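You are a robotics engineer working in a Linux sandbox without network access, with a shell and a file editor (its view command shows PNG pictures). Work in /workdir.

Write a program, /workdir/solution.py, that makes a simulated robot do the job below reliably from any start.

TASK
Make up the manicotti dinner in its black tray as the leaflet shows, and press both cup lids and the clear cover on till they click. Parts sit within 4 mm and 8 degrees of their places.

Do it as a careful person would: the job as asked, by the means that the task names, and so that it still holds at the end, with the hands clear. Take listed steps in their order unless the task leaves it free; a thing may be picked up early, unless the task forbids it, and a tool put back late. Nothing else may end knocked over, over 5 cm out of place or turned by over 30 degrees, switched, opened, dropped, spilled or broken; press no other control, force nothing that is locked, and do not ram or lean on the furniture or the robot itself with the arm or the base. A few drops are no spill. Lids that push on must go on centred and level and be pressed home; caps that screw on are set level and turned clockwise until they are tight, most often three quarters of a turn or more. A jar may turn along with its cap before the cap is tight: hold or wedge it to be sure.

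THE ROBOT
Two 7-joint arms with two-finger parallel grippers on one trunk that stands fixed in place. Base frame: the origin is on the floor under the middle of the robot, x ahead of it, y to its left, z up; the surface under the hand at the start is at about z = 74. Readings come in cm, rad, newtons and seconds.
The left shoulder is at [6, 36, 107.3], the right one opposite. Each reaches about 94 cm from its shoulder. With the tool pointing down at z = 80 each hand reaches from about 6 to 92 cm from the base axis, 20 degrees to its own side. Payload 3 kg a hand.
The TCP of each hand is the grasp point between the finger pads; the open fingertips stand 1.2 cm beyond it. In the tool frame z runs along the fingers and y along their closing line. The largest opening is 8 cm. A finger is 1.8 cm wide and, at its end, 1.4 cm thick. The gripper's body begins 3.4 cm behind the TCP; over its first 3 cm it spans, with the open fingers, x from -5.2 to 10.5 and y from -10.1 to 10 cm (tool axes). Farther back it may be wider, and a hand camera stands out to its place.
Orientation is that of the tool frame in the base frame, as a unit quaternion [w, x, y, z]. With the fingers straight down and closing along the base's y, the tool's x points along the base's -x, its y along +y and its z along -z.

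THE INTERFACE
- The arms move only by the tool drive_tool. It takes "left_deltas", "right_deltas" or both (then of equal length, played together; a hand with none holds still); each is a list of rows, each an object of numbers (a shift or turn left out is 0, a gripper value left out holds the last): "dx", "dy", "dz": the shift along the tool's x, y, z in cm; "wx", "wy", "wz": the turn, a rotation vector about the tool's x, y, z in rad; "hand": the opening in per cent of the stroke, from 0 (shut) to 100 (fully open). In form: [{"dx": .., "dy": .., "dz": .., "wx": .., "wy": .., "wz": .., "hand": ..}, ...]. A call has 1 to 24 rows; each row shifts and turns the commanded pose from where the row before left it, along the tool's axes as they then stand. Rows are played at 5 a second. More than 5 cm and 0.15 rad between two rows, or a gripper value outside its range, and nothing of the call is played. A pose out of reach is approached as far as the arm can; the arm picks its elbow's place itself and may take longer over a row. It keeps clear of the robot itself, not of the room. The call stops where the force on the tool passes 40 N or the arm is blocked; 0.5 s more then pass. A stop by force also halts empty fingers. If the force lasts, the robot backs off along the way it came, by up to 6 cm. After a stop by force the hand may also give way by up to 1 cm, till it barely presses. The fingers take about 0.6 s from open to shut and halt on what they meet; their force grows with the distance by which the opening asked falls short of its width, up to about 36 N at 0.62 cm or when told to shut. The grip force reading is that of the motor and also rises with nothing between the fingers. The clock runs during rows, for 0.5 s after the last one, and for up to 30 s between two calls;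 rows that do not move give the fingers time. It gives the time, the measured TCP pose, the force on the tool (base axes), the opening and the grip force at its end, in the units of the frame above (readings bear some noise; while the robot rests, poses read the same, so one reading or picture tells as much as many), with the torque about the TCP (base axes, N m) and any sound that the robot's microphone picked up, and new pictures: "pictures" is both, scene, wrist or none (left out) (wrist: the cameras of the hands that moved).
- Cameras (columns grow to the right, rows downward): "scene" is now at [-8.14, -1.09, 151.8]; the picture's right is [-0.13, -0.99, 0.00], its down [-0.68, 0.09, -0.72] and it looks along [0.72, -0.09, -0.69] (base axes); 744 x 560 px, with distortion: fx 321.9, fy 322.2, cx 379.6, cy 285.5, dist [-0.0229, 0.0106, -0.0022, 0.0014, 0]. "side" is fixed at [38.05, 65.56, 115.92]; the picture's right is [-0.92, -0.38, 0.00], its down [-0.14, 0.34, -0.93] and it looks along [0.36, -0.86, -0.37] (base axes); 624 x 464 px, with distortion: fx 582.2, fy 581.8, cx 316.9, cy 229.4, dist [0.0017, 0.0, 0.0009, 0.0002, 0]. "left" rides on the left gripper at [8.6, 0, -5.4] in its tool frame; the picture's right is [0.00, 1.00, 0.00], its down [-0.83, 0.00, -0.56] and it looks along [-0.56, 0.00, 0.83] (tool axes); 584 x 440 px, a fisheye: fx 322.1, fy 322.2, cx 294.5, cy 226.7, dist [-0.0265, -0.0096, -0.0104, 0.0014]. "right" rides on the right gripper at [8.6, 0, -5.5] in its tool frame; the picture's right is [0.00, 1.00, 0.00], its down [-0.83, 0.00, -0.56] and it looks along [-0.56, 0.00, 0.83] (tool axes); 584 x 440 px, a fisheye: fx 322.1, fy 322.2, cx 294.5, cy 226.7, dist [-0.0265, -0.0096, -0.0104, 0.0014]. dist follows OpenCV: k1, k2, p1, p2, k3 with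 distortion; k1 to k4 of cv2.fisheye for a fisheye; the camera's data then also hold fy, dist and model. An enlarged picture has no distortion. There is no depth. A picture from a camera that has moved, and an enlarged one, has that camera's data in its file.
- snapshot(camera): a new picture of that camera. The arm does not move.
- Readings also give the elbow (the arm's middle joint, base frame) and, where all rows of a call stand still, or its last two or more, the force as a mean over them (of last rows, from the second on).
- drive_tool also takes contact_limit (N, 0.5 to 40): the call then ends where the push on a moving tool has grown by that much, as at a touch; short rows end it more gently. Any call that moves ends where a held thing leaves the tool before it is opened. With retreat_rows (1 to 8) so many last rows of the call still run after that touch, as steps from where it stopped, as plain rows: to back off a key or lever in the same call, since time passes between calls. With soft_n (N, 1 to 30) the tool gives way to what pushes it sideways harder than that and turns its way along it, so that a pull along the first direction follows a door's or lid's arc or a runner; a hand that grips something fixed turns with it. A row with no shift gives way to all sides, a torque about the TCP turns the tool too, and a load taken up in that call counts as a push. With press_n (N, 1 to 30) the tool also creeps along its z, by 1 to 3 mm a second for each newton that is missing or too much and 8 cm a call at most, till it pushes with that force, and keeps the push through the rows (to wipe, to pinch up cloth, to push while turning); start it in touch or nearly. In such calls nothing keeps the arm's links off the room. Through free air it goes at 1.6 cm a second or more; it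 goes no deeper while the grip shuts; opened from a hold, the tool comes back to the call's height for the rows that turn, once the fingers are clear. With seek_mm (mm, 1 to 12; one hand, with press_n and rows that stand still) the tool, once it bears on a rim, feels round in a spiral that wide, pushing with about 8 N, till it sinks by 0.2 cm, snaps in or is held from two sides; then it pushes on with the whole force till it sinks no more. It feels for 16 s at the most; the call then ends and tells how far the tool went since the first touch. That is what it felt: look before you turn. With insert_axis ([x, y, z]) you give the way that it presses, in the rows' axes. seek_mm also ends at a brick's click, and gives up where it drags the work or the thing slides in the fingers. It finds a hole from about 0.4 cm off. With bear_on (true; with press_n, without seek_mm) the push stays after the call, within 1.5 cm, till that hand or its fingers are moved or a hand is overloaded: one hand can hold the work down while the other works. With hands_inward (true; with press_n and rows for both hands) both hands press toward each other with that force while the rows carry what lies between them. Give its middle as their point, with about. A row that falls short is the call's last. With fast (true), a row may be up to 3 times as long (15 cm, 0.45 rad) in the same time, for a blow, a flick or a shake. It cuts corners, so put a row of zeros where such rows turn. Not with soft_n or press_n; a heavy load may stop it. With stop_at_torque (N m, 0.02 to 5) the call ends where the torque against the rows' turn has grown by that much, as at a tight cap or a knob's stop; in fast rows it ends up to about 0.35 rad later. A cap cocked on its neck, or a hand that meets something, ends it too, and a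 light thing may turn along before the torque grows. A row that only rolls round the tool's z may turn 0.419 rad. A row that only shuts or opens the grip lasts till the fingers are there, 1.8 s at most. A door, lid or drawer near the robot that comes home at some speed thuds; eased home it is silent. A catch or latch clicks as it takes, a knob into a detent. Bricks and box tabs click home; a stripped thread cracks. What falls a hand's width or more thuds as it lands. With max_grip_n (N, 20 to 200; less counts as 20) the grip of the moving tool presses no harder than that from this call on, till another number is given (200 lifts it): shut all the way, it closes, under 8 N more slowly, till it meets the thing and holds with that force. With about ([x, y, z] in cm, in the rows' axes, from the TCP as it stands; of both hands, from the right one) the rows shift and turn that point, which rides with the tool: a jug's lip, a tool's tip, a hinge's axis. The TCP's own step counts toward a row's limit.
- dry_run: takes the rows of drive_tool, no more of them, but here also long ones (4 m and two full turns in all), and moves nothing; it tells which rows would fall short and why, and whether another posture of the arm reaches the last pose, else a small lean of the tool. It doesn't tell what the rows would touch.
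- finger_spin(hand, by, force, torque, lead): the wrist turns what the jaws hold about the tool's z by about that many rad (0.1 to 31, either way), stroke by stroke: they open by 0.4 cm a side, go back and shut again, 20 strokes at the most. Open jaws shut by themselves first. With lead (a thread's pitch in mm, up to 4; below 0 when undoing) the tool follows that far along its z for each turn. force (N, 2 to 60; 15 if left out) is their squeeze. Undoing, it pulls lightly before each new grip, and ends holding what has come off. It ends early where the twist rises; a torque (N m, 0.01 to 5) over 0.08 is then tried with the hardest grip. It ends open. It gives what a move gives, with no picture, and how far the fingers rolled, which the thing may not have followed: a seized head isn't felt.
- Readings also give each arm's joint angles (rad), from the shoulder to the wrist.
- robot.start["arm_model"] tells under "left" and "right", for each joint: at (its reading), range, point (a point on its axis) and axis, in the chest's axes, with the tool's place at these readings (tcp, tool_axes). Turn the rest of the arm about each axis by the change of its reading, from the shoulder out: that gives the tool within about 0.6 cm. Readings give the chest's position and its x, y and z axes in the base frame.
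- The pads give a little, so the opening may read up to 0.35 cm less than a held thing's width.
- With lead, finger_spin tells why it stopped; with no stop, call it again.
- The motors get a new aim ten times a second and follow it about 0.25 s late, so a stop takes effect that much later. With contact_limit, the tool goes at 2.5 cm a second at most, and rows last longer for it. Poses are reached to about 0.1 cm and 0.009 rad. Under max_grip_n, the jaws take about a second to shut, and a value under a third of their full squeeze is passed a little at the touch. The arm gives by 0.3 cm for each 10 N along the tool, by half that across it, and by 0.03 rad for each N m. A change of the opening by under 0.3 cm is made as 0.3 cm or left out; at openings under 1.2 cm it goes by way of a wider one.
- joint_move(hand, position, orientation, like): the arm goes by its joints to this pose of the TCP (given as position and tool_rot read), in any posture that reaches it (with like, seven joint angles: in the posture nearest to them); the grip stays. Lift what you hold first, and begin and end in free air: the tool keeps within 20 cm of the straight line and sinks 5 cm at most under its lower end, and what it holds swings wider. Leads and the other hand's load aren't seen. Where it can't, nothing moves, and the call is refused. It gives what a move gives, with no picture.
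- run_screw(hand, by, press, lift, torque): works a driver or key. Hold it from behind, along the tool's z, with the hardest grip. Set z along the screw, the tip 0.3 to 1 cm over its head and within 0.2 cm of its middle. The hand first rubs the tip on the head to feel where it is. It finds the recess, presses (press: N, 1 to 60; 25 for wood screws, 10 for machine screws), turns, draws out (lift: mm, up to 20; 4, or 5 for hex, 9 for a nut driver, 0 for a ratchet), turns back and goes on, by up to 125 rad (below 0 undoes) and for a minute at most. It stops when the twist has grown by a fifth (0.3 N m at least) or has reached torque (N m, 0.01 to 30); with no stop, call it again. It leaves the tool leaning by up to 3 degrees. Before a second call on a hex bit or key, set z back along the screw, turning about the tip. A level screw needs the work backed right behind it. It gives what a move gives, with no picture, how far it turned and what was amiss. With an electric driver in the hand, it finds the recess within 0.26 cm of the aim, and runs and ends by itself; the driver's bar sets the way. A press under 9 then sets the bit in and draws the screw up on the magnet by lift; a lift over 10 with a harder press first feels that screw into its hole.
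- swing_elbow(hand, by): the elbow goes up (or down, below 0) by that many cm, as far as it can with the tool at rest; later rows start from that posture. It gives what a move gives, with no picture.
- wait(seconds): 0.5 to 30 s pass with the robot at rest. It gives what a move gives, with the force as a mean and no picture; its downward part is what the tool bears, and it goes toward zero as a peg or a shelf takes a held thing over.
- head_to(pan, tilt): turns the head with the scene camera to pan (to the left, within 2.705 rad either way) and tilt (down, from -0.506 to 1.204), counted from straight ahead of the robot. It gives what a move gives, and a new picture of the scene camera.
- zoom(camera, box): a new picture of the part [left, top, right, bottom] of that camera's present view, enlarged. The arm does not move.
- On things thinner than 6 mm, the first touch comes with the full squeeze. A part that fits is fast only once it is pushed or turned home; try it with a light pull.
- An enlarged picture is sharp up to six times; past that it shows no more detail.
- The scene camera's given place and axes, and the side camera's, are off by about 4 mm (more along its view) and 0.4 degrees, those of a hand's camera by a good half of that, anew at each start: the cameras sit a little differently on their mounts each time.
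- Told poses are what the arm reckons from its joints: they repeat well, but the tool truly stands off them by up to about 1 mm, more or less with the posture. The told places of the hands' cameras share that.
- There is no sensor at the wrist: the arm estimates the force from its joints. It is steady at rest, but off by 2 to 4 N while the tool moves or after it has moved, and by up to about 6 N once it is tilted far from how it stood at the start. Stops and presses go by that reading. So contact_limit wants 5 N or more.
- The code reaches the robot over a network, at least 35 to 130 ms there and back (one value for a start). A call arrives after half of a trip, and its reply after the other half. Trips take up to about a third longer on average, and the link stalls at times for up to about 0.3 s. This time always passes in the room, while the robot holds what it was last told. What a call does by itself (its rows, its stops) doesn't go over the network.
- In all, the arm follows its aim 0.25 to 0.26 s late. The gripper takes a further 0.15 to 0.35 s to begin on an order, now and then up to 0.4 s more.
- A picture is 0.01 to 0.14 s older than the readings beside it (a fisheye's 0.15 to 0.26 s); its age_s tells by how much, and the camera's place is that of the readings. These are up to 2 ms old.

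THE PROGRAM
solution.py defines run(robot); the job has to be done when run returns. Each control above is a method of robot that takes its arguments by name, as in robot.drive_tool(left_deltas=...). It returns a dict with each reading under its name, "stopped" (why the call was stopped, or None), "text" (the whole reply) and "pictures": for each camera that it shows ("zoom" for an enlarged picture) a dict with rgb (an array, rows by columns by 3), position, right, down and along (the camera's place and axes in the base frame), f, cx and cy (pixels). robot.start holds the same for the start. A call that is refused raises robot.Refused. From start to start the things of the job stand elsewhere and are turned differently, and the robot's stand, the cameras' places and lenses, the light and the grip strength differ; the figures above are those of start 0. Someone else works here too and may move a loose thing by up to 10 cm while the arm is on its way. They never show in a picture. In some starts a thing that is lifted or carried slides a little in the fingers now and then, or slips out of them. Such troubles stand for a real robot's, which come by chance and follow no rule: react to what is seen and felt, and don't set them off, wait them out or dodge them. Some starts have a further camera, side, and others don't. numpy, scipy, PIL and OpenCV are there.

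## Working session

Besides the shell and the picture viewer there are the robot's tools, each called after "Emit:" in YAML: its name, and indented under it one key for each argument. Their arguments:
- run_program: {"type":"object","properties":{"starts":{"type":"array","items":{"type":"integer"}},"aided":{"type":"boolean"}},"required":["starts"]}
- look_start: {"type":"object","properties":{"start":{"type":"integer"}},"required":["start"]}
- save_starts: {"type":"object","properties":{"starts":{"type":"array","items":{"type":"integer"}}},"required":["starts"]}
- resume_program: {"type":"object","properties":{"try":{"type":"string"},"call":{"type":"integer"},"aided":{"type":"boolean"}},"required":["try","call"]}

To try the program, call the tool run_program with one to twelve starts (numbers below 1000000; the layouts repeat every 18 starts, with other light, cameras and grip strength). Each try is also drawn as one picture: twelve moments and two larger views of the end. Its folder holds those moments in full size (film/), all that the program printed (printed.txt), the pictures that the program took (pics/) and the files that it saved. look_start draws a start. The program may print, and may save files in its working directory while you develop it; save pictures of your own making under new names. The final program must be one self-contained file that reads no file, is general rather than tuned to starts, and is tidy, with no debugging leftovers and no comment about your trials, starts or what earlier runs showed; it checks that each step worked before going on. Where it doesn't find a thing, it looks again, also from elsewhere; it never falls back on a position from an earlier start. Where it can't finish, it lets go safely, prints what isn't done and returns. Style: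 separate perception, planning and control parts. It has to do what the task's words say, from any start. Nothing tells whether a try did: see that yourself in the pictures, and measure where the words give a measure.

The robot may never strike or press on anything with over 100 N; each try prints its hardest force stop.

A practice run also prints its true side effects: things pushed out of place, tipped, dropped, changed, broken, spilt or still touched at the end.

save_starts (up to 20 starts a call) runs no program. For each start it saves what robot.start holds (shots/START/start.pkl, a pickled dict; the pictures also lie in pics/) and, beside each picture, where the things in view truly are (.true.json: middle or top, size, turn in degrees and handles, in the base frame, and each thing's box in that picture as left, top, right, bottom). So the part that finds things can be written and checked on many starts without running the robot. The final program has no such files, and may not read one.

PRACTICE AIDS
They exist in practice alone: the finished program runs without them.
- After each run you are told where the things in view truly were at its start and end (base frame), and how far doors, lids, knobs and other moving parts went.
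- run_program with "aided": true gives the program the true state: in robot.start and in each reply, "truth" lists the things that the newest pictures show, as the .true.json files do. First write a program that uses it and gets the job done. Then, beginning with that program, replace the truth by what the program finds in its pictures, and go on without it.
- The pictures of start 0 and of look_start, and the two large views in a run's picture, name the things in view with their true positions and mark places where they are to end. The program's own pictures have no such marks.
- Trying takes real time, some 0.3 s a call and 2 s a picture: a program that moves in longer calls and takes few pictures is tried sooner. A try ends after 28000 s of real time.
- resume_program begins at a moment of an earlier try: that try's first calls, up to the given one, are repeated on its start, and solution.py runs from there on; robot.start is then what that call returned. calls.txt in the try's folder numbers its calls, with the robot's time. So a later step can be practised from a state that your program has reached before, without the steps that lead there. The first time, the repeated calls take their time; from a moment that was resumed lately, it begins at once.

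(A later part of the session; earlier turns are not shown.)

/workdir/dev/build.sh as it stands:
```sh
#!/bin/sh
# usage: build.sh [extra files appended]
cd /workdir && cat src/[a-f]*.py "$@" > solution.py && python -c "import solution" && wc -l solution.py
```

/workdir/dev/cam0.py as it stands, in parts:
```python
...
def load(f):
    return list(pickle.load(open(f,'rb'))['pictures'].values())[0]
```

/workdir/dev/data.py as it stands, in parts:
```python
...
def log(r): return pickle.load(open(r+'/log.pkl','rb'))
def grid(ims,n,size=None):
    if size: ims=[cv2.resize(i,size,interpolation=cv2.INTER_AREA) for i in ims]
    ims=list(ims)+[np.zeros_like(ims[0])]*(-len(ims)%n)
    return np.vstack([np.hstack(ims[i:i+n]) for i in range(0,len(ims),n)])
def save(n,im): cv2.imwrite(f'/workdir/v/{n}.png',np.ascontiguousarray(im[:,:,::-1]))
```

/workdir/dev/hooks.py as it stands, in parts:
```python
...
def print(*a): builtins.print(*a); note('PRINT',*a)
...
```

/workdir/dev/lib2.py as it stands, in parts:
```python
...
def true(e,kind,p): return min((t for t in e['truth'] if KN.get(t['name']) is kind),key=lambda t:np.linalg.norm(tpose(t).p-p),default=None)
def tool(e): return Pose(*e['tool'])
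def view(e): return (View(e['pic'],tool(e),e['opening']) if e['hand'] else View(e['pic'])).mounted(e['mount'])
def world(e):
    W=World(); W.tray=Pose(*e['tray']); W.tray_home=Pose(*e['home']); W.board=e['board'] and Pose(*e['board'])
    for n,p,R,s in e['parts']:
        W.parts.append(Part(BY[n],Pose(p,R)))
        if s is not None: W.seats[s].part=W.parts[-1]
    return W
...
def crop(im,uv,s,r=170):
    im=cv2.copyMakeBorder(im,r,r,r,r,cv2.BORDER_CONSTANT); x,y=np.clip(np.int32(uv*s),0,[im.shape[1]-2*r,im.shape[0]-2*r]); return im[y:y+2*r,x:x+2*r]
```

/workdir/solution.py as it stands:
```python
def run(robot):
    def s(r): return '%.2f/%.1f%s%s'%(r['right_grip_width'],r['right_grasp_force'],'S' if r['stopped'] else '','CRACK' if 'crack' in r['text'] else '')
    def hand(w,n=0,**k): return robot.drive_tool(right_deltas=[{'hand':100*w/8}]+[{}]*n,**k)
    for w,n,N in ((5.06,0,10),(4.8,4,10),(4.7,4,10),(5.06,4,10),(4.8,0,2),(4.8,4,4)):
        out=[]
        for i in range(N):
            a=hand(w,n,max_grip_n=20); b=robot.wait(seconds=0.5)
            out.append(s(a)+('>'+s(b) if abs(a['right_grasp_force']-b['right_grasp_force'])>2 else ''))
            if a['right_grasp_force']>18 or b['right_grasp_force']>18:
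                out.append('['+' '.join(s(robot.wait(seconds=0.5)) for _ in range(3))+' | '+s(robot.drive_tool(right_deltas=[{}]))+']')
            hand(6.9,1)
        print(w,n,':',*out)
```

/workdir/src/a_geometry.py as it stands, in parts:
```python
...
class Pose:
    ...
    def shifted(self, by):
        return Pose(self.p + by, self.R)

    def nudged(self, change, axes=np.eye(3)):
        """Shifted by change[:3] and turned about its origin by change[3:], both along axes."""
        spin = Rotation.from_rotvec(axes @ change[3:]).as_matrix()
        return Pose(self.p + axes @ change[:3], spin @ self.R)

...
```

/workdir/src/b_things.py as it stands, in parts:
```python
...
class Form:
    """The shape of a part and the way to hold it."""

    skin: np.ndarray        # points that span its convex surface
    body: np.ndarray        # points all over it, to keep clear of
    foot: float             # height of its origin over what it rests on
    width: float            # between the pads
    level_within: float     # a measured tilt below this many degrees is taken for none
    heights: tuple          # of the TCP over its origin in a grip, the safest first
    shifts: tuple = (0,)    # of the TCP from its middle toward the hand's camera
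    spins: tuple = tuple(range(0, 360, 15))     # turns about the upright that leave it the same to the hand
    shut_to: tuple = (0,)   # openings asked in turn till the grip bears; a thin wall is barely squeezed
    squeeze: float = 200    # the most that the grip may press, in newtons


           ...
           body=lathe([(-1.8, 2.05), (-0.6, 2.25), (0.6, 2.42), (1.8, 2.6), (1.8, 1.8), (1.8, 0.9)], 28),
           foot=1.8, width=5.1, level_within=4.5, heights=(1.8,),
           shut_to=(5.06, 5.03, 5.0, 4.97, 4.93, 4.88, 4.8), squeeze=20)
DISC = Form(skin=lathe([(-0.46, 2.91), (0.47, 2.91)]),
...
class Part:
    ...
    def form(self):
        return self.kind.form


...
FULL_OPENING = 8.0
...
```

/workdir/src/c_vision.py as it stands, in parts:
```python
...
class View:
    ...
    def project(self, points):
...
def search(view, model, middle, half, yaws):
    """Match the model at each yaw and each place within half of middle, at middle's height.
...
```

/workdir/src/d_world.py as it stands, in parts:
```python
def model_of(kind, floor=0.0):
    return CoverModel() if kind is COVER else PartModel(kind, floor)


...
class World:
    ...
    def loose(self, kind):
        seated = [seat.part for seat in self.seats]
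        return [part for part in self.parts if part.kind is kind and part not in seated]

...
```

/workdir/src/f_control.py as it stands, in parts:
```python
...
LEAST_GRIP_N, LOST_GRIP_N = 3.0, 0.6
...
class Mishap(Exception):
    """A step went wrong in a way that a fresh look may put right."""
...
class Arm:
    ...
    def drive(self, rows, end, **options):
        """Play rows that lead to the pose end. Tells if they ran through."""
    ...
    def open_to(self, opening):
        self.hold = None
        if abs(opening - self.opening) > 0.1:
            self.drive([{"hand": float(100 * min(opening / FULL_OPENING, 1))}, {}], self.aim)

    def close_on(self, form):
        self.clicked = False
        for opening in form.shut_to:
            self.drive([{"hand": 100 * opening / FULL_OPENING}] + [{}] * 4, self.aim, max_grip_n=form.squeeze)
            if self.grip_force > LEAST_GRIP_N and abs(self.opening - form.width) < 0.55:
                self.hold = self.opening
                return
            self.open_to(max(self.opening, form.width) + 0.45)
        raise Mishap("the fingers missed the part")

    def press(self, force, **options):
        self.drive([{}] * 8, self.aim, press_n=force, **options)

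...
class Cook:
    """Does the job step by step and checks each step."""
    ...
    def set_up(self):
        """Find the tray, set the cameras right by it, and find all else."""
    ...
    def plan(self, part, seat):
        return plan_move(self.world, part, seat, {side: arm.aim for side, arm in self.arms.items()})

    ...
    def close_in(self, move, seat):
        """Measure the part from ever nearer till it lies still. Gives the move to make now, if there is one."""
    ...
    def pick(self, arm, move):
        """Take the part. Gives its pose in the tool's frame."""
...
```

```bash
cd /workdir && cat > dev/exp_cup.py <<'EOF'


# ---- practice: many grips on each cup ----
def run(robot):
    rng=np.random.default_rng(1)
    c=Cook(robot); c.set_up()
    for seat in c.world.seats[7:9]:
        part=c.world.loose(seat.kind)[0]
        move=c.close_in(c.plan(part,seat),seat); arm=c.arms[move.side]; tool=move.pick.tool
        arm.open_to(6.9); arm.go(tool,step=1.0)
        out={}; side=arm.side
        for i in range(45):
            w=ASKS[i%len(ASKS)]
            off=np.array([rng.uniform(-.2,.2),rng.uniform(-.2,.2)*(-1)**i,rng.uniform(-.15,.15),0,0,rng.uniform(-.2,.2)])
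            arm.go(tool.nudged(off,tool.R),step=1.0)
            arm.drive([{"hand":100*w/8},{},{}],arm.aim,max_grip_n=20)
            r=arm.reply; o,f=arm.opening,arm.grip_force
            bad=r['stopped'] or 'crack' in r['text'] or f>19.3
            out.setdefault(w,[]).append((o,f))
            arm.open_to(6.9)
            if bad: print('BOOST',seat.kind.name,'cycle',i,w,o,f,'crack' in r['text']); break
        print(seat.kind.name,side,*['%.2f: n%d o %.2f>%.2f f %.1f..%.1f |'%(w,len(v),v[0][0],v[-1][0],min(x[1] for x in v),max(x[1] for x in v)) for w,v in out.items()])
        arm.go(tool.shifted(5*Z))
ASKS=(4.7,4.6)
EOF
dev/build.sh dev/exp_cup.py
```

```text
1634 solution.py
```

Emit:
run_program:
  starts: [25,16,24,19]
  aided: true

```text
start 25: the program ran to its end; ended at 333 s after 208 calls; force stops 0; side effects: none; picture: runs/019_start25/film.png
truly, at the start (base frame, cm): frozen cheese manicotti middle [82.1, 24.4, 76.6], turned -95.0 degrees; frozen spinach manicotti middle [80.6, 14.1, 76.6], turned -102.0 degrees; frozen cheese manicotti middle [81.4, 19.3, 76.6], turned -96.0 degrees; frozen spinach manicotti middle [79.9, 9.0, 76.6], turned -100.0 degrees; frozen meatball middle [70.8, 25.1, 76.9], turned -98.0 degrees; frozen meatball middle [70.4, 18.2, 76.9], turned -48.0 degrees; frozen meatball middle [68.9, 11.6, 76.9], turned 2.0 degrees; marinara portion cup middle [62.3, 24.3, 77.0], turned -98.0 degrees; pesto portion cup middle [60.9, 14.8, 77.0], turned -98.0 degrees; portion cup lid middle [61.1, -13.9, 74.5], turned -80.0 degrees; portion cup lid middle [61.8, -25.3, 74.5], turned -88.0 degrees; dome cover middle [80.0, -47.3, 76.6], turned 21.0 degrees; dinner tray middle [77.6, -14.0, 75.3], turned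 -90.0 degrees; prep board middle [73.3, 17.8, 74.6], turned -98.0 degrees
truly, at the end (base frame, cm): frozen cheese manicotti middle [82.1, 24.4, 76.6], turned -95.0 degrees; frozen spinach manicotti middle [80.6, 14.1, 76.6], turned -102.0 degrees; frozen cheese manicotti middle [81.4, 19.3, 76.6], turned -96.0 degrees; frozen spinach manicotti middle [79.9, 9.0, 76.6], turned -100.0 degrees; frozen meatball middle [70.8, 25.1, 76.9], turned -98.0 degrees; frozen meatball middle [70.4, 18.2, 76.9], turned -48.0 degrees; frozen meatball middle [68.9, 11.6, 76.9], turned 2.0 degrees; marinara portion cup middle [64.8, 20.5, 77.0], turned -97.0 degrees; pesto portion cup middle [60.9, 14.7, 77.0], turned -99.0 degrees; portion cup lid middle [61.1, -13.9, 74.5], turned -80.0 degrees; portion cup lid middle [61.8, -25.3, 74.5], turned -88.0 degrees; dome cover middle [80.0, -47.3, 76.6], turned 21.0 degrees; prep board middle [73.3, 17.8, 74.6], turned -98.0 degrees; dinner tray middle [77.6, -14.0, 75.3], turned -90.0 degrees
pesto cup right 4.70: n23 o 4.90>4.83 f 9.0..13.7 | 4.60: n22 o 4.79>4.76 f 11.6..15.7 |
BOOST marinara cup cycle 5 4.6 4.83 21.3 False
marinara cup right 4.70: n3 o 4.87>4.87 f 13.2..14.1 | 4.60: n3 o 4.87>4.83 f 17.5..21.3 |

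start 16: the program crashed; ended at 261 s after 174 calls; force stops 0; side effects: none; picture: runs/019_start16/film.png
truly, at the start (base frame, cm): frozen cheese manicotti middle [86.0, 27.2, 76.6], turned -96.0 degrees; frozen spinach manicotti middle [84.5, 16.9, 76.6], turned -103.0 degrees; frozen cheese manicotti middle [85.2, 22.0, 76.6], turned -97.0 degrees; frozen spinach manicotti middle [83.7, 11.8, 76.6], turned -101.0 degrees; frozen meatball middle [74.7, 27.9, 76.9], turned -99.0 degrees; frozen meatball middle [74.3, 21.1, 76.9], turned -49.0 degrees; frozen meatball middle [72.7, 14.4, 76.9], turned 1.0 degrees; marinara portion cup middle [66.2, 27.1, 77.0], turned -99.0 degrees; pesto portion cup middle [64.8, 17.7, 77.0], turned -99.0 degrees; portion cup lid middle [60.4, -14.0, 74.5], turned -76.0 degrees; portion cup lid middle [60.3, -23.2, 74.5], turned -124.0 degrees; dome cover middle [76.4, -42.8, 76.6], turned 4.0 degrees; dinner tray middle [77.6, -14.0, 75.3], turned -90.0 degrees; prep board middle [77.1, 20.6, 74.6], turned -99.0 degrees
truly, at the end (base frame, cm): frozen cheese manicotti middle [86.0, 27.2, 76.6], turned -96.0 degrees; frozen spinach manicotti middle [84.5, 16.9, 76.6], turned -103.0 degrees; frozen cheese manicotti middle [85.2, 22.0, 76.6], turned -97.0 degrees; frozen spinach manicotti middle [83.7, 11.8, 76.6], turned -101.0 degrees; frozen meatball middle [74.7, 27.9, 76.9], turned -99.0 degrees; frozen meatball middle [74.3, 21.1, 76.9], turned -49.0 degrees; frozen meatball middle [72.7, 14.4, 76.9], turned 1.0 degrees; marinara portion cup middle [66.2, 27.2, 77.0], turned -99.0 degrees; pesto portion cup middle [64.7, 17.6, 77.0], turned -94.0 degrees; portion cup lid middle [60.4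, -14.0, 74.5], turned -76.0 degrees; portion cup lid middle [60.3, -23.2, 74.5], turned -124.0 degrees; dome cover middle [76.4, -42.8, 76.6], turned 4.0 degrees; prep board middle [77.1, 20.6, 74.6], turned -99.0 degrees; dinner tray middle [77.6, -14.0, 75.3], turned -90.0 degrees
pesto cup right 4.70: n23 o 4.89>4.92 f 10.9..13.1 | 4.60: n22 o 4.86>4.89 f 13.3..16.4 |
Traceback (most recent call last):
  File "solution.py", line 1619, in run
    move=c.close_in(c.plan(part,seat),seat); arm=c.arms[move.side]; tool=move.pick.tool
  File "solution.py", line 1513, in close_in
    part, height, within = move.part, 7.0, 11.0
                           ^^^^^^^^^
AttributeError: 'NoneType' object has no attribute 'part'

start 24: the program ran to its end; ended at 516 s after 319 calls; force stops 0; side effects: none; picture: runs/019_start24/film.png
truly, at the start (base frame, cm): frozen cheese manicotti middle [83.0, 30.0, 76.6], turned -71.0 degrees; frozen spinach manicotti middle [85.8, 20.0, 76.6], turned -78.0 degrees; frozen cheese manicotti middle [84.4, 25.0, 76.6], turned -72.0 degrees; frozen spinach manicotti middle [87.2, 15.0, 76.6], turned -76.0 degrees; frozen meatball middle [72.4, 25.9, 76.9], turned -74.0 degrees; frozen meatball middle [74.8, 19.5, 76.9], turned -24.0 degrees; frozen meatball middle [76.1, 12.8, 76.9], turned 26.0 degrees; marinara portion cup middle [64.9, 21.7, 77.0], turned -74.0 degrees; pesto portion cup middle [67.5, 12.5, 77.0], turned -74.0 degrees; portion cup lid middle [60.8, -7.1, 74.5], turned -60.0 degrees; portion cup lid middle [62.4, -24.0, 74.5], turned -92.0 degrees; dome cover middle [73.0, -44.9, 76.6], turned -7.0 degrees; dinner tray middle [77.6, -14.0, 75.3], turned -90.0 degrees
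truly, at the end (base frame, cm): frozen cheese manicotti middle [83.0, 30.0, 76.6], turned -71.0 degrees; frozen spinach manicotti middle [85.8, 20.0, 76.6], turned -78.0 degrees; frozen cheese manicotti middle [84.4, 25.0, 76.6], turned -72.0 degrees; frozen spinach manicotti middle [87.2, 15.0, 76.6], turned -76.0 degrees; frozen meatball middle [72.4, 25.9, 76.9], turned -74.0 degrees; frozen meatball middle [74.8, 19.6, 76.9], turned -24.0 degrees; frozen meatball middle [76.1, 12.8, 76.9], turned 26.0 degrees; marinara portion cup middle [65.1, 21.9, 77.0], turned -75.0 degrees; pesto portion cup middle [67.6, 12.5, 77.0], turned -72.0 degrees; portion cup lid middle [60.8, -7.1, 74.5], turned -60.0 degrees; portion cup lid middle [62.4, -24.0, 74.5], turned -92.0 degrees; dome cover middle [73.0, -44.9, 76.6], turned -7.0 degrees; prep board middle [77.6, 20.3, 74.6], turned -74.0 degrees; dinner tray middle [77.6, -14.0, 75.3], turned -90.0 degrees
pesto cup right 4.70: n23 o 4.90>4.90 f 12.8..15.3 | 4.60: n22 o 4.90>4.86 f 16.6..17.8 |
marinara cup right 4.70: n23 o 4.90>4.90 f 12.9..16.8 | 4.60: n22 o 4.90>4.90 f 16.0..18.7 |

start 19: the program ran to its end; ended at 481 s after 319 calls; force stops 0; side effects: none; picture: runs/019_start19/film.png
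truly, at the start (base frame, cm): frozen cheese manicotti middle [83.8, 22.9, 76.6], turned -87.0 degrees; frozen spinach manicotti middle [83.7, 12.5, 76.6], turned -94.0 degrees; frozen cheese manicotti middle [83.8, 17.7, 76.6], turned -88.0 degrees; frozen spinach manicotti middle [83.7, 7.3, 76.6], turned -92.0 degrees; frozen meatball middle [72.5, 22.0, 76.9], turned -90.0 degrees; frozen meatball middle [73.0, 15.2, 76.9], turned -40.0 degrees; frozen meatball middle [72.4, 8.4, 76.9], turned 10.0 degrees; marinara portion cup middle [64.2, 20.0, 77.0], turned -90.0 degrees; pesto portion cup middle [64.1, 10.4, 77.0], turned -90.0 degrees; portion cup lid middle [62.0, -10.5, 74.5], turned -107.0 degrees; portion cup lid middle [63.3, -18.9, 74.5], turned -83.0 degrees; dome cover middle [85.0, -42.8, 76.6], turned -7.0 degrees; dinner tray middle [77.6, -14.0, 75.3], turned -90.0 degrees; prep board middle [75.9, 15.2, 74.6], turned -90.0 degrees
truly, at the end (base frame, cm): frozen cheese manicotti middle [83.8, 22.9, 76.6], turned -87.0 degrees; frozen spinach manicotti middle [83.7, 12.5, 76.6], turned -94.0 degrees; frozen cheese manicotti middle [83.8, 17.7, 76.6], turned -88.0 degrees; frozen spinach manicotti middle [83.7, 7.3, 76.6], turned -92.0 degrees; frozen meatball middle [72.5, 22.0, 76.9], turned -90.0 degrees; frozen meatball middle [73.0, 15.2, 76.9], turned -40.0 degrees; frozen meatball middle [72.4, 8.4, 76.9], turned 10.0 degrees; marinara portion cup middle [64.4, 20.1, 77.0], turned -92.0 degrees; pesto portion cup middle [64.4, 10.4, 77.0], turned -91.0 degrees; portion cup lid middle [62.0, -10.5, 74.5], turned -107.0 degrees; portion cup lid middle [63.3, -18.9, 74.5], turned -83.0 degrees; dome cover middle [85.0, -42.8, 76.6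], turned -7.0 degrees; prep board middle [75.9, 15.2, 74.6], turned -90.0 degrees; dinner tray middle [77.6, -14.0, 75.3], turned -90.0 degrees
pesto cup right 4.70: n23 o 4.93>4.97 f 9.6..13.0 | 4.60: n22 o 4.93>4.97 f 11.7..15.6 |
marinara cup right 4.70: n23 o 4.93>4.93 f 8.9..12.5 | 4.60: n22 o 4.93>4.93 f 11.7..14.9 |
```

```bash
cd /workdir && python - <<'EOF'
import re
p='src/b_things.py'; s=open(p).read()
s=s.replace('''    shut_to: tuple = (0,)   # openings asked in turn till the grip bears; a thin wall is barely squeezed
''','''    shut_to: float = 0.0    # the opening asked in a grip; a thin wall is only flexed a little
''')
s=s.replace('''           foot=1.8, width=5.1, level_within=4.5, heights=(1.8,),
           shut_to=(5.06, 5.03, 5.0, 4.97, 4.93, 4.88, 4.8), squeeze=20)''','''           foot=1.8, width=5.1, level_within=4.5, heights=(1.8,), shut_to=4.7, squeeze=20)''')
open(p,'w').write(s)
p='src/f_control.py'; s=open(p).read()
a=s.index('    def close_on(self, form):'); b=s.index('    def press(self')
s=s[:a]+'''    def close_on(self, form):
        self.clicked = False
        self.drive([{"hand": 100 * form.shut_to / FULL_OPENING}, {}, {}], self.aim, max_grip_n=form.squeeze)
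        if self.grip_force < LEAST_GRIP_N or abs(self.opening - form.width) > 0.55:
            self.open_to(max(self.opening, form.width) + 0.45)
            raise Mishap("the fingers missed the part")
        self.hold = self.opening

'''+s[b:]
open(p,'w').write(s)
EOF
grep -n -B8 -A14 "fingers missed" runs/016_start24/out.txt | cut -c1-240; cat src/c_vision.py
```

```text
196-[377 567s]   tray True [ 0.02 -0.02  0.  ] 0.01
197-[377 567s]   see check 73 cup lid 3.0 True [ 73.63 -23.4   77.96] -0 moved [0.14 0.01 0.  ] ERR [-0.07  0.    0.06] yaw 0.0 tilt 0.0/0 
198-[377 567s]   checked True off [0.14 0.01 0.  ] click True
199-[380 570s]   tray True [ 0.05 -0.04  0.02] -0.01
200-[383 574s]   see close_in 75 clear cover 11.0 True [ 72.98 -44.91  74.03] -7 moved [0.07 0.01 0.03] ERR [-0.02 -0.01  0.03] yaw -0.1 tilt 0.0/0 
201-[386 578s]   see close_in 76 clear cover 3.0 True [ 73.01 -44.93  74.  ] -7 moved [ 0.03 -0.03 -0.03] ERR [ 0.01 -0.03  0.  ] yaw -0.1 tilt 0.0/0 
202-[386 578s] MOVE clear cover right -> tray's rim cost 0.3 | [ 73.01 -44.93  79.2 ] yaw -7 pitch -0 room 2.00 reach 12.7 | [ 77.64 -14.    81.27] yaw -90 pitch 0 room 2.00 reach 5.6
203-[389 583s]   felt [ 0.    0.02 -0.02] 0.20 [-0.3, 0.3, 0.4]
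204:[391 586s] PRINT clear cover for the tray's rim: the fingers missed the part; looking again
205-[398 592s]   loose clear cover [ 70.25 -52.82  74.  ] ERR [-0.15 -0.02  0.  ] yaw -0.1 tilt 0.0/0 
206-[401 599s]   see close_in 81 clear cover 11.0 True [ 70.34 -52.8   74.02] -6 moved [0.09 0.01 0.02] ERR [-0.06 -0.    0.02] yaw -0.3 tilt 0.0/0 
207-[404 602s]   see close_in 82 clear cover 3.0 True [ 70.4  -52.84  74.  ] -6 moved [ 0.05 -0.04 -0.02] ERR [-0.   -0.04  0.  ] yaw -0.3 tilt 0.0/0 
208-[404 602s] MOVE clear cover right -> tray's rim cost 0.3 | [ 70.4  -52.84  79.2 ] yaw -6 pitch -0 room 2.00 reach 13.7 | [ 77.64 -14.    81.27] yaw -90 pitch 0 room 2.00 reach 5.6
209-[407 607s]   felt [-0.03 -0.03  0.03] 0.21 [2.2, -1.1, -0.3]
210-[408 609s]   gripped 1.73 42.5 [-0.03 -0.03  0.01]
211-[412 618s]   held 83 [-0.06 -0.01  0.03] 0.2 q0.70 ERR [-0.06 -0.09  0.  ] yaw -0.2 tilt 0.1/0 
212-[414 622s]    drive_tool {'contact_limit': 5} [77.75, -13.94, 81.26] [1.0, -0.4, 0.4] stopped in row 9 (right hand): the force on the tool changed by as much as was asked; the  []
213-[414 622s]   felt [0.09 0.   0.21] 0.09 [1.0, -0.4, 0.4]
214-[416 626s]    drive_tool {'press_n': 22} [77.71, -13.91, 81.13] [-9.1, -3.1, 21.4]  ['heard: snap']
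215-[422 633s]   see check 84 clear cover 3.0 True [ 77.69 -13.77  76.  ] -90 moved [ 0.05  0.23 -0.07] ERR [-0.01  0.13  0.  ] yaw -0.3 tilt 0.0/0 
216-[422 633s]   checked True off [ 0.05  0.23 -0.07] click True
217-[423 636s] PRINT The dinner is made up; lids and cover clicked home.
218-[423 636s] cpu 32


# ======================================================================================
# Perception
# ======================================================================================


class View:
    """A picture and the camera that took it."""

    def __init__(self, picture, tool=None, opening=FULL_OPENING):
        self.picture = picture
        self.told_axes = np.array([picture["right"], picture["down"], picture["along"]], float)
        self.axes, self.eye = self.told_axes, np.array(picture["position"], float)
        self.focal = picture["f"]
        self.rgb = cv2.GaussianBlur(picture["rgb"].astype(np.float32), (0, 0), 0.7)
        self.maps = {}
        self.clear = self._unobstructed(tool, opening)

    def mounted(self, error):
        """The same picture with the camera shifted and turned on its mount by error."""
        view = copy.copy(self)
        view.eye = self.picture["position"] + error[:3] @ self.told_axes
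        view.axes = Rotation.from_rotvec(error[3:]).as_matrix() @ self.told_axes
        return view

    def project(self, points):
        local = (points - self.eye) @ self.axes.T
        x, y, z = local[..., 0], local[..., 1], local[..., 2]
        model = self.picture.get("model")
        if model == "fisheye":
            r = np.maximum(np.hypot(x, y), 1e-9)
            angle = np.minimum(np.arctan2(r, z), 1.3)
            bent = angle * np.polyval([*self.picture["dist"][::-1], 1], angle ** 2)
            x, y = x * bent / r, y * bent / r
        else:
            x, y = x / np.maximum(z, 1e-3), y / np.maximum(z, 1e-3)
            if model is not None:
                k1, k2, p1, p2, k3 = self.picture["dist"]
                r2 = x * x + y * y
                scale = np.polyval([k3, k2, k1, 1], r2)
                x, y = (x * scale + 2 * p1 * x * y + p2 * (r2 + 2 * x * x),
                        y * scale + 2 * p2 * x * y + p1 * (r2 + 2 * y * y))
        return np.stack([self.focal * x + self.picture["cx"],
                         self.picture.get("fy", self.focal) * y + self.picture["cy"]], -1)

    def pixels_per_cm(self, points):
        return self.focal / np.linalg.norm(points - self.eye, axis=-1)

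    def _unobstructed(self, tool, opening):
        """1 where the picture shows the room, 0 on the gripper and outside the lens's circle."""
        rows, columns = self.rgb.shape[:2]
        clear = np.ones((rows, columns), np.float32)
        if tool is not None:
            clear[:] = 0
            middle = (round(self.picture["cx"]), round(self.picture["cy"]))
            cv2.circle(clear, middle, round(0.97 * self.focal), 1, -1)
            for side, pair in itertools.product((1, -1), zip(FINGER, FINGER[1:])):
                corners = [[x, side * (opening / 2 + y), z + 0.05] for z, near, far in pair
                           for y in (near + 0.1, far + 0.15) for x in (-1.0, 1.05)]
                pixels = self.project(tool.apply(np.array(corners)))
                cv2.fillConvexPoly(clear, cv2.convexHull(np.int32(pixels.round())), 0)
            palm = self.project(tool.apply(np.linspace([2.1, -12, PALM_Z], [2.1, 12, PALM_Z], 25)))
            cv2.fillPoly(clear, [np.int32([*palm, (2 * columns, rows), (-columns, rows)])], 0)
        return clear

    def colour(self, colour):
        """How much each pixel has that colour, from 0 to 1."""
        if colour not in self.maps:
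            (middle, spread), saturated, bright = colour
            hue, saturation, value = cv2.split(cv2.cvtColor(self.rgb, cv2.COLOR_RGB2HSV))
            off = np.abs((hue - middle + 180) % 360 - 180) / spread
            self.maps[colour] = ramp(off, 1.4, 0.9) * ramp(saturation, *saturated) * ramp(value, *bright)
        return self.maps[colour]

    def tone(self, weights):
        """A weighted sum of the logarithms of red, green and blue."""
        if weights not in self.maps:
            self.maps[weights] = np.log(self.rgb + 10) @ np.float32(weights)
        return self.maps[weights]

    def behind(self, bodies):
        """The same view with the pixels of these convex bodies (arrays of points) left out."""
        view = copy.copy(self)
        view.clear = self.clear.copy()
        for body in bodies:
            if (unit(body - self.eye) @ self.axes[2]).min() > 0.1:
                points, normals, _ = silhouette(body, self.eye, 40)
                cv2.fillPoly(view.clear, [np.int32(self.project(points + 0.1 * normals).round())], 0)
        return view


def sample(image, pixels):
    """The image's values at an array of pixel positions; 0 outside it."""
    flat = np.float32(np.clip(pixels, -9, 9999)).reshape(-1, 2)
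    padded = np.pad(flat, ((0, 256 - len(flat) % 256), (0, 0))).reshape(-1, 256, 2)
    values = cv2.remap(image, padded, None, cv2.INTER_LINEAR).reshape(-1, *image.shape[2:])
    return values[:len(flat)].reshape(pixels.shape[:-1] + image.shape[2:])


def silhouette(skin, eye, count):
    """Evenly spread points on the outline of a convex body seen from eye; their normals, tangents."""
    along = unit(skin.mean(0) - eye)
    right = unit(np.cross(along, np.eye(3)[np.argmin(np.abs(along))]))
    rays = skin - eye
    flat = rays @ np.array([right, np.cross(along, right)]).T / np.maximum(rays @ along, 0.1)[:, None]
    hull = cv2.convexHull(np.float32(flat * 1000), returnPoints=False).ravel()
    corners = skin[np.append(hull, hull[0])]
    lengths = np.linalg.norm(np.diff(unit(corners - eye), axis=0), axis=1) + 1e-9
    places = np.interp(np.linspace(0, lengths.sum(), count, endpoint=False) + 1e-6,
                       np.append(0, np.cumsum(lengths)), np.arange(len(corners)))
    side = np.minimum(places.astype(int), len(hull) - 1)
    steps = np.diff(corners, axis=0)[side]
    points = corners[side] + (places - side)[:, None] * steps
    normals = unit(np.cross(steps, points - eye))
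    return points, normals * np.sign((normals * (points - skin.mean(0))).sum(1))[:, None], unit(steps)


def ring(frame, radius, count, facing=1):
    """Points on a circle round the frame's z, their normals (inward if facing is -1), tangents."""
    normals = circle(1, count) @ frame.R.T
    return frame.p + radius * normals, facing * normals, np.cross(frame.R[:, 2], normals)


def joined(*outlines):
    return tuple(np.vstack(arrays) for arrays in zip(*outlines))


def those(outline, chosen):
    return tuple(array[chosen] for array in outline)


def level_outline(pose, points, normals):
    """An outline from points and normals in the frame of pose, its tangents level in that frame."""
    return pose.apply(points), normals @ pose.R.T, np.cross(Z, normals) @ pose.R.T


def filled(points, normals, margin):
    """Points inside an outline, and points margin outside it."""
    middle, inner = points.mean(0), points - 0.6 * margin * normals
    return np.vstack([middle + share * (inner - middle) for share in (1, 0.6)]), points + margin * normals


class PartModel:
    """The edges of a part across which its tone falls; those under floor (a height) are hidden."""

    def __init__(self, kind, floor=0.0):
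        self.kind, self.tone, self.floor = kind, kind.tone, floor

    def outline(self, pose, eye):
        outline = silhouette(pose.apply(self.kind.form.skin), eye, 90)
        seen_from = pose.inverse().apply(eye)
        if self.kind.form is CUP:
            wall = those(outline, pose.inverse().apply(outline[0])[:, 2] < 1)
            outline = joined(wall, ring(pose @ Pose(SAUCE_TOP * Z), SAUCE_RADIUS, 50))
        if self.kind.form is ROLL and abs(seen_from[0]) - 5 > 0.4 * np.hypot(*seen_from[1:]):
            end = pose @ Pose(5 * np.sign(seen_from[0]) * X, turn(Y, 90))
            filling = ring(end, FILLING_RADIUS, 36, -1)
            outline = joined(outline, those(filling, filling[1] @ unit(eye - end.p) < 0))
        return those(outline, outline[0][:, 2] > self.floor)

    def image(self, view):
        return view.colour(self.kind.colour)

    def probes(self, pose, eye):
        if self.kind.form is CUP:
            return filled(*ring(pose @ Pose(SAUCE_TOP * Z), SAUCE_RADIUS, 40)[:2], 0.45)
        return filled(*silhouette(pose.apply(self.kind.form.skin), eye, 40)[:2], 0.45)


class CoverModel:
    """The cover's outline, its white flange and its handle, all lighter than what is around."""

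    tone = COVER.tone

    def outline(self, pose, eye):
        points, normals = rectangle(*COVER_HALF, 1.0, 1.5)
        points, normals = those((points + COVER_FLANGE * Z, normals),
                                ((points - pose.inverse().apply(eye)) * normals).sum(1) > 1)
        return joined(silhouette(pose.apply(SHELL), eye, 80), silhouette(pose.apply(HANDLE), eye, 70),
                      level_outline(pose, points, normals),
                      level_outline(pose, points - COVER_BAND * normals, -normals))

    def image(self, view):
        return view.tone(self.tone)

    def probes(self, pose, eye):
        flange = rectangle(*np.subtract(COVER_HALF, COVER_BAND / 2), 1.0, 1.0)[0] + COVER_FLANGE * Z
        handle = lattice([-3, -0.5, HANDLE_TOP], [3, 0.5, HANDLE_TOP], 0.5)
        points, normals, _ = silhouette(pose.apply(SHELL), eye, 90)
        dome = rectangle(9.0, 4.5, 1.0, 0.0)[0] + DOME_TOP * Z
        return pose.apply(np.vstack([flange, handle])), np.vstack([points + 0.8 * normals, pose.apply(dome)])


class BoardModel:
    """The blue board's outline."""

    tone = (-1.0, 1.0, 0.0)

    def outline(self, pose, eye):
        return silhouette(pose.apply(BOARD_BODY), eye, 120)

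    def image(self, view):
        return view.tone(self.tone)

    def probes(self, pose, eye):
        points, normals, _ = self.outline(pose, eye)
        return points - 0.7 * normals, points + 0.7 * normals


class TrayModel:
    """The tray's pockets and walls, which are darker than its deck, and its rim against the table."""

    tone = (-0.7, -0.7, -0.7)

    def __init__(self):
        edges = []
        for middle in SLOTS:
            points, normals = rectangle(*SLOT_HALF, 0.55, 0.35)
            edges.append((points + middle, normals))
        for middles, radius in ((BALL_POCKETS, BALL_POCKET), (CUP_POCKETS, CUP_POCKET)):
            edges += [(circle(radius, 28) + middle, circle(1, 28)) for middle in middles]
        self.pockets = joined(*edges)
        self.walls = rectangle(*np.subtract(TRAY_HALF, TRAY_WALL + 0.04), 0.55, 0.8)
        self.rim = rectangle(*np.subtract(TRAY_HALF, TRAY_WALL / 2), 1.8, 1.2)

    def outline(self, pose, eye):
        eye = pose.inverse().apply(eye)
        (feet, outward), (rim, rim_normals) = (those(edge, ((edge[0] - eye) * edge[1]).sum(1) > 2.5)
                                               for edge in (self.walls, self.rim))
        points, normals = joined(self.pockets, (feet, -outward))
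        points = points + TRAY_DECK * Z
        rays = eye - points
        at_rim = points + rays * ((TRAY_RIM - TRAY_DECK + 0.2) / rays[:, 2:])
        open_to_view = (np.abs(at_rim[:, :2]) < np.subtract(TRAY_HALF, 0.5)).all(1)
        return level_outline(pose, *joined(those((points, normals), open_to_view), (rim + TRAY_RIM * Z, rim_normals)))

    def image(self, view):
        return view.tone(self.tone)

    def probes(self, pose, eye):
        return filled(*silhouette(pose.apply(TRAY_BODY), eye, 90)[:2], 0.7)


STEP = 0.5          # pixels between the samples on a line across an edge
SPAN = 4            # samples on each side of an edge that its test looks at
PIXEL_NOISE = 2.0
FAR_REACHES = (1.5, 1.0, 0.6, 0.35, 0.25)       # cm to either side of an outline, round by round
NEAR_REACHES = (0.8, 0.5, 0.3, 0.2, 0.13)


def lines_across(pixels, across, along, offsets):
    """Pixel positions on three close lines across an edge at each of its pixels."""
    return (pixels[:, None, None] + offsets[:, None, None] * across[:, None, None]
            + np.array([-1.5, 0, 1.5])[:, None] * along[:, None, None])


def halfway(view, pixels, across, along):
    """Move edge pixels to where the colour is halfway between that of the two sides."""
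    offsets = np.arange(-2.75, 3, STEP)
    colours = sample(view.rgb, lines_across(pixels, across, along, offsets)).mean(2)
    inner, outer = colours[:, :2].mean(1), colours[:, -2:].mean(1)
    share = np.einsum("ijc,ic->ij", colours - outer[:, None], inner - outer)
    share /= ((inner - outer) ** 2).sum(1)[:, None] + 1e-6
    return pixels + np.clip(STEP * (share.clip(0, 1) - 0.5).sum(1), -1.5, 1.5)[:, None] * across


def find_edges(view, model, pose, reach):
    """Look across the model's outline, reach cm to either side, for a fall of its tone.

    Gives the outline's points (model frame), the pixels found, their normals, their weights,
    and how many points of the outline were in view.
    """
    points, normals, tangents = model.outline(pose, view.eye)
    pixels = view.project(points)
    along = unit(view.project(points + 0.01 * tangents) - pixels)
    across = along[:, ::-1] * [1, -1]
    across *= np.sign(((view.project(points + 0.01 * normals) - pixels) * across).sum(1))[:, None]
    widths = np.clip(reach * view.pixels_per_cm(points), 2.5, 40)
    steps = int(widths.max(initial=2.5) / STEP) + 1
    offsets = np.arange(-steps - SPAN, steps + SPAN + 1) * STEP
    lines = lines_across(pixels, across, along, offsets)
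    profiles = np.lib.stride_tricks.sliding_window_view(
        sample(view.tone(model.tone), lines).mean(2), 2 * SPAN + 1, axis=1)
    clear = np.lib.stride_tricks.sliding_window_view(
        sample(view.clear, lines[:, :, 1]), 2 * SPAN + 1, axis=1).min(2) > 0.99
    fall = np.maximum(profiles[..., :SPAN].mean(2) - profiles[..., -SPAN:].mean(2), 0) * clear
    offsets = offsets[SPAN:-SPAN]
    nearness = np.abs(offsets) / widths[:, None]
    peaks = (fall >= np.roll(fall, 1, 1)) & (fall >= np.roll(fall, -1, 1)) & (nearness <= 1)
    best = (np.sqrt(fall) * (1 - 0.4 * nearness ** 2) * peaks).argmax(1).clip(1, len(offsets) - 2)
    rows = np.arange(len(best))
    found = peaks[rows, best] & (fall[rows, best] > 0.06) & clear[rows, best - 1] & clear[rows, best + 1]
    hits = halfway(view, (pixels + offsets[best, None] * across)[found], across[found], along[found])
    return (pose.inverse().apply(points[found]), hits, across[found],
            np.minimum(fall[rows, best][found] / 0.3, 1), clear[:, steps].sum())


def adjust(model, scene, spread, reaches):
    """Fit unknowns with a normal prior of that spread so that the model lies on its edges.

    scene(unknowns) lists (view, pose of the model). Gives the unknowns and the share of the
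    visible outline that was found where the fit puts it.
    """
    state = np.zeros(len(spread))
    for reach in reaches:
        edges = [find_edges(view, model, pose, reach) for view, pose in scene(state)]
        weights = np.concatenate([edge[3] for edge in edges])
        scales = np.concatenate([np.maximum(0.3 * reach * view.pixels_per_cm(pose.apply(edge[0])), 0.8)
                                 for (view, pose), edge in zip(scene(state), edges)])

        def misses(unknowns):
            return np.concatenate([((view.project(pose.apply(points)) - hits) * across).sum(1)
                                   for (view, pose), (points, hits, across, *_) in zip(scene(unknowns), edges)])

        miss = misses(state)
        slopes = np.stack([(misses(state + 1e-4 * e) - miss) / 1e-4 for e in np.eye(len(state))], 1)
        change = np.zeros(len(state))
        for softness in (3, 2, 1.4, 1, 1, 1):
            trust = weights / (1 + ((miss + slopes @ change) / (softness * scales)) ** 2) ** 2 / PIXEL_NOISE ** 2
            change = -np.linalg.solve(slopes.T * trust @ slopes + np.diag(spread ** -2.0),
                                      slopes.T * trust @ miss + state / spread ** 2)
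        state = state + change
    agreeing = (np.abs(miss + slopes @ change) < 1.5 * scales).sum()
    return state, agreeing / max(sum(edge[4] for edge in edges), 25)


def fit(model, views, guess, spread, reaches, axes=np.eye(3)):
    """The pose near guess at which the model matches the views, and how well it does."""
    def scene(change):
        pose = guess.nudged(change, axes)
        return [(view, pose) for view in views]

    change, quality = adjust(model, scene, np.array(spread, float), reaches)
    return guess.nudged(change, axes), quality


TRAY, BOARD = TrayModel(), BoardModel()
SCENE_MOUNT_SPREAD = (0.4, 0.4, 0.6, 0.007, 0.007, 0.007)
HAND_MOUNT_SPREAD = (0.2, 0.2, 0.3, 0.006, 0.006, 0.006)


def calibrate(views, tray, tray_spread, mount_spread, mount=np.zeros(6)):
    """Find the tray's pose together with the error of the mount of the camera that took the views."""
    def scene(unknowns):
        pose = tray.nudged(unknowns[:6])
        return [(view.mounted(mount + unknowns[6:]), pose) for view in views]

    spread = np.array([tray_spread, tray_spread, 0.02, 1e-4, 1e-4, tray_spread / 20, *mount_spread])
    found, quality = adjust(TRAY, scene, spread, (1.2, 0.8, 0.5, 0.3, 0.2, 0.12, 0.1))
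    return tray.nudged(found[:6]), mount + found[6:], quality


def calibrate_hand(views, tray):
    """Calibrate a hand's camera on a tray that may stand some centimetres off the guess."""
    results = []
    for shift in sorted(lattice([-4.5, -4.5, 0], [4.5, 4.5, 0], 1.5), key=np.linalg.norm):
        results.append(calibrate(views, tray.shifted(shift), 0.6, HAND_MOUNT_SPREAD))
        if results[-1][2] > 0.75:
            break
    best = max(results, key=lambda result: result[2])
    return calibrate(views, best[0], 0.6, HAND_MOUNT_SPREAD)


def calibrate_head(views, seen, tray):
    """The error of the mount of the scene camera, whose views put the tray at the pose seen."""
    view = views[len(views) // 2]
    aside = swing(view.told_axes @ unit(tray.p - view.eye), view.told_axes @ unit(seen.p - view.eye))
    guess = np.append(np.zeros(3), Rotation.from_matrix(aside).as_rotvec())
    return calibrate(views, tray, 1e-3, SCENE_MOUNT_SPREAD, guess)[1]


CELL = 0.3


def search(view, model, middle, half, yaws):
    """Match the model at each yaw and each place within half of middle, at middle's height.

    Gives the local best matches as (score, pose), the best first.
    """
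    probes = []
    for yaw in yaws:
        sets = model.probes(Pose(middle, turn(Z, yaw)), view.eye)
        rays = [points - view.eye for points in sets]
        level = [view.eye + ray * (middle[2] - view.eye[2]) / ray[:, 2:] for ray in rays]
        probes.append([np.rint((points - middle)[:, :2] / CELL).astype(int) for points in level])
    rim = max(np.abs(cells).max() for pair in probes for cells in pair)
    counts = np.rint(np.broadcast_to(half, 2) / CELL).astype(int) + rim
    grid = np.stack(np.meshgrid(*[np.arange(-n, n + 1) * CELL for n in counts], 0.0, indexing="ij"), -1)
    grid = grid[:, :, 0] + middle
    pixels = view.project(grid)
    seen = sample(view.clear, pixels)
    top = cv2.GaussianBlur(sample(model.image(view), pixels) * seen, (0, 0), 0.6)
    seen = cv2.GaussianBlur(seen, (0, 0), 0.6)
    scores = []
    for pair in probes:
        means = []
        for cells in pair:
            kernel = np.zeros((2 * rim + 1, 2 * rim + 1), np.float32)
            np.add.at(kernel, tuple((cells + rim).T), 1 / len(cells))
            share = cv2.filter2D(seen, -1, kernel)
            means.append((cv2.filter2D(top, -1, kernel) / np.maximum(share, 1e-3), share))
        (inside, share), (outside, _) = means
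        scores.append(((inside - outside) * ramp(share, 0.2, 0.7))[rim:-rim, rim:-rim])
    best, yaw_index = np.max(scores, 0), np.argmax(scores, 0)
    peaks = np.argwhere((best >= cv2.dilate(best, np.ones((7, 7)))) & (best > 0.1))
    return sorted(((best[i, j], Pose(grid[i + rim, j + rim], turn(Z, yaws[yaw_index[i, j]]))) for i, j in peaks),
                  key=lambda match: -match[0])
```

```bash
cd /workdir && cat > /tmp/l19.py <<'EOF'
exec(open('/workdir/dev/lib2.py').read())
L=log('/workdir/runs/016_start19') if False else pickle.load(open('/workdir/runs/016_start19/log.pkl','rb'))
idx=[i for i,e in enumerate(L) if e['n']>315][:14]
ims=[]
for i in idx:
    e=L[i]; t=true(e,MARINARA,np.zeros(3)); print(i,e['n'],e['hand'],t and (t['centre'],t['tilt']))
    v=view(e); p=np.array([77.4,-6.1,78.6]); uv=v.project(p)
    if 0<uv[0]<v.rgb.shape[1] and 0<uv[1]<v.rgb.shape[0] and len(ims)<6:
        r=search(v,model_of(MARINARA),np.array([77.4,-6.1,77.0]),8,[0.])[:3]; print('   ',[(round(float(s),2),p.p) for s,p in r])
        s=3 if e['hand'] else 2
        ims.append(crop(cv2.resize(v.picture['rgb'],None,fx=s,fy=s,interpolation=cv2.INTER_CUBIC),uv,s))
save('l19',grid(ims,3)) if False else cv2.imwrite('/workdir/v/l19.png',np.vstack([np.hstack((ims+[ims[0]*0]*6)[k:k+3]) for k in (0,3)])[...,::-1])
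EOF
OPENBLAS_NUM_THREADS=1 timeout 300 python /tmp/l19.py; cat dev/data.py | head -40
```

```text
67 319 None ([77.4, -6.1, 78.6], 75)
    [(0.32, array([ 71.1, -10.3,  77. ])), (0.31, array([71.4, -4.3, 77. ])), (0.25, array([78.3, -7. , 77. ]))]
68 322 None ([77.4, -6.1, 78.6], 75)
    [(0.45, array([70.5, -4.3, 77. ])), (0.41, array([ 69.9, -11.2,  77. ])), (0.23, array([77.4, -6.7, 77. ]))]
69 322 None ([77.4, -6.1, 78.6], 75)
    [(0.47, array([70.5, -4.3, 77. ])), (0.41, array([70.5, -9.4, 77. ])), (0.23, array([77.4, -6.7, 77. ]))]
70 322 None ([77.4, -6.1, 78.6], 75)
71 325 left ([77.4, -6.1, 78.6], 75)
    [(0.57, array([71.1, -8.2, 77. ])), (0.46, array([71.1, -1.9, 77. ]))]
72 328 left ([77.4, -6.1, 78.6], 75)
    [(0.4, array([71.1, -9.7, 77. ])), (0.36, array([71.1, -3.7, 77. ]))]
73 332 right ([77.4, -6.1, 78.6], 75)
    [(0.28, array([71.1, -5.8, 77. ])), (0.25, array([ 71.7, -12.7,  77. ])), (0.24, array([ 70.8, -10.6,  77. ]))]
74 335 right ([77.4, -6.1, 78.6], 75)
75 337 None ([77.4, -6.1, 78.6], 75)
76 340 None ([77.4, -6.1, 78.6], 75)
77 340 None ([77.4, -6.1, 78.6], 75)
78 340 None ([77.4, -6.1, 78.6], 75)
79 343 left ([77.4, -6.1, 78.6], 75)
80 346 left ([77.4, -6.1, 78.6], 75)
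import pickle,glob,numpy as np,cv2
RUNS=sorted(glob.glob('/workdir/runs/00[67]_start*'))
def log(r): return pickle.load(open(r+'/log.pkl','rb'))
def grid(ims,n,size=None):
    if size: ims=[cv2.resize(i,size,interpolation=cv2.INTER_AREA) for i in ims]
    ims=list(ims)+[np.zeros_like(ims[0])]*(-len(ims)%n)
    return np.vstack([np.hstack(ims[i:i+n]) for i in range(0,len(ims),n)])
def save(n,im): cv2.imwrite(f'/workdir/v/{n}.png',np.ascontiguousarray(im[:,:,::-1]))
```

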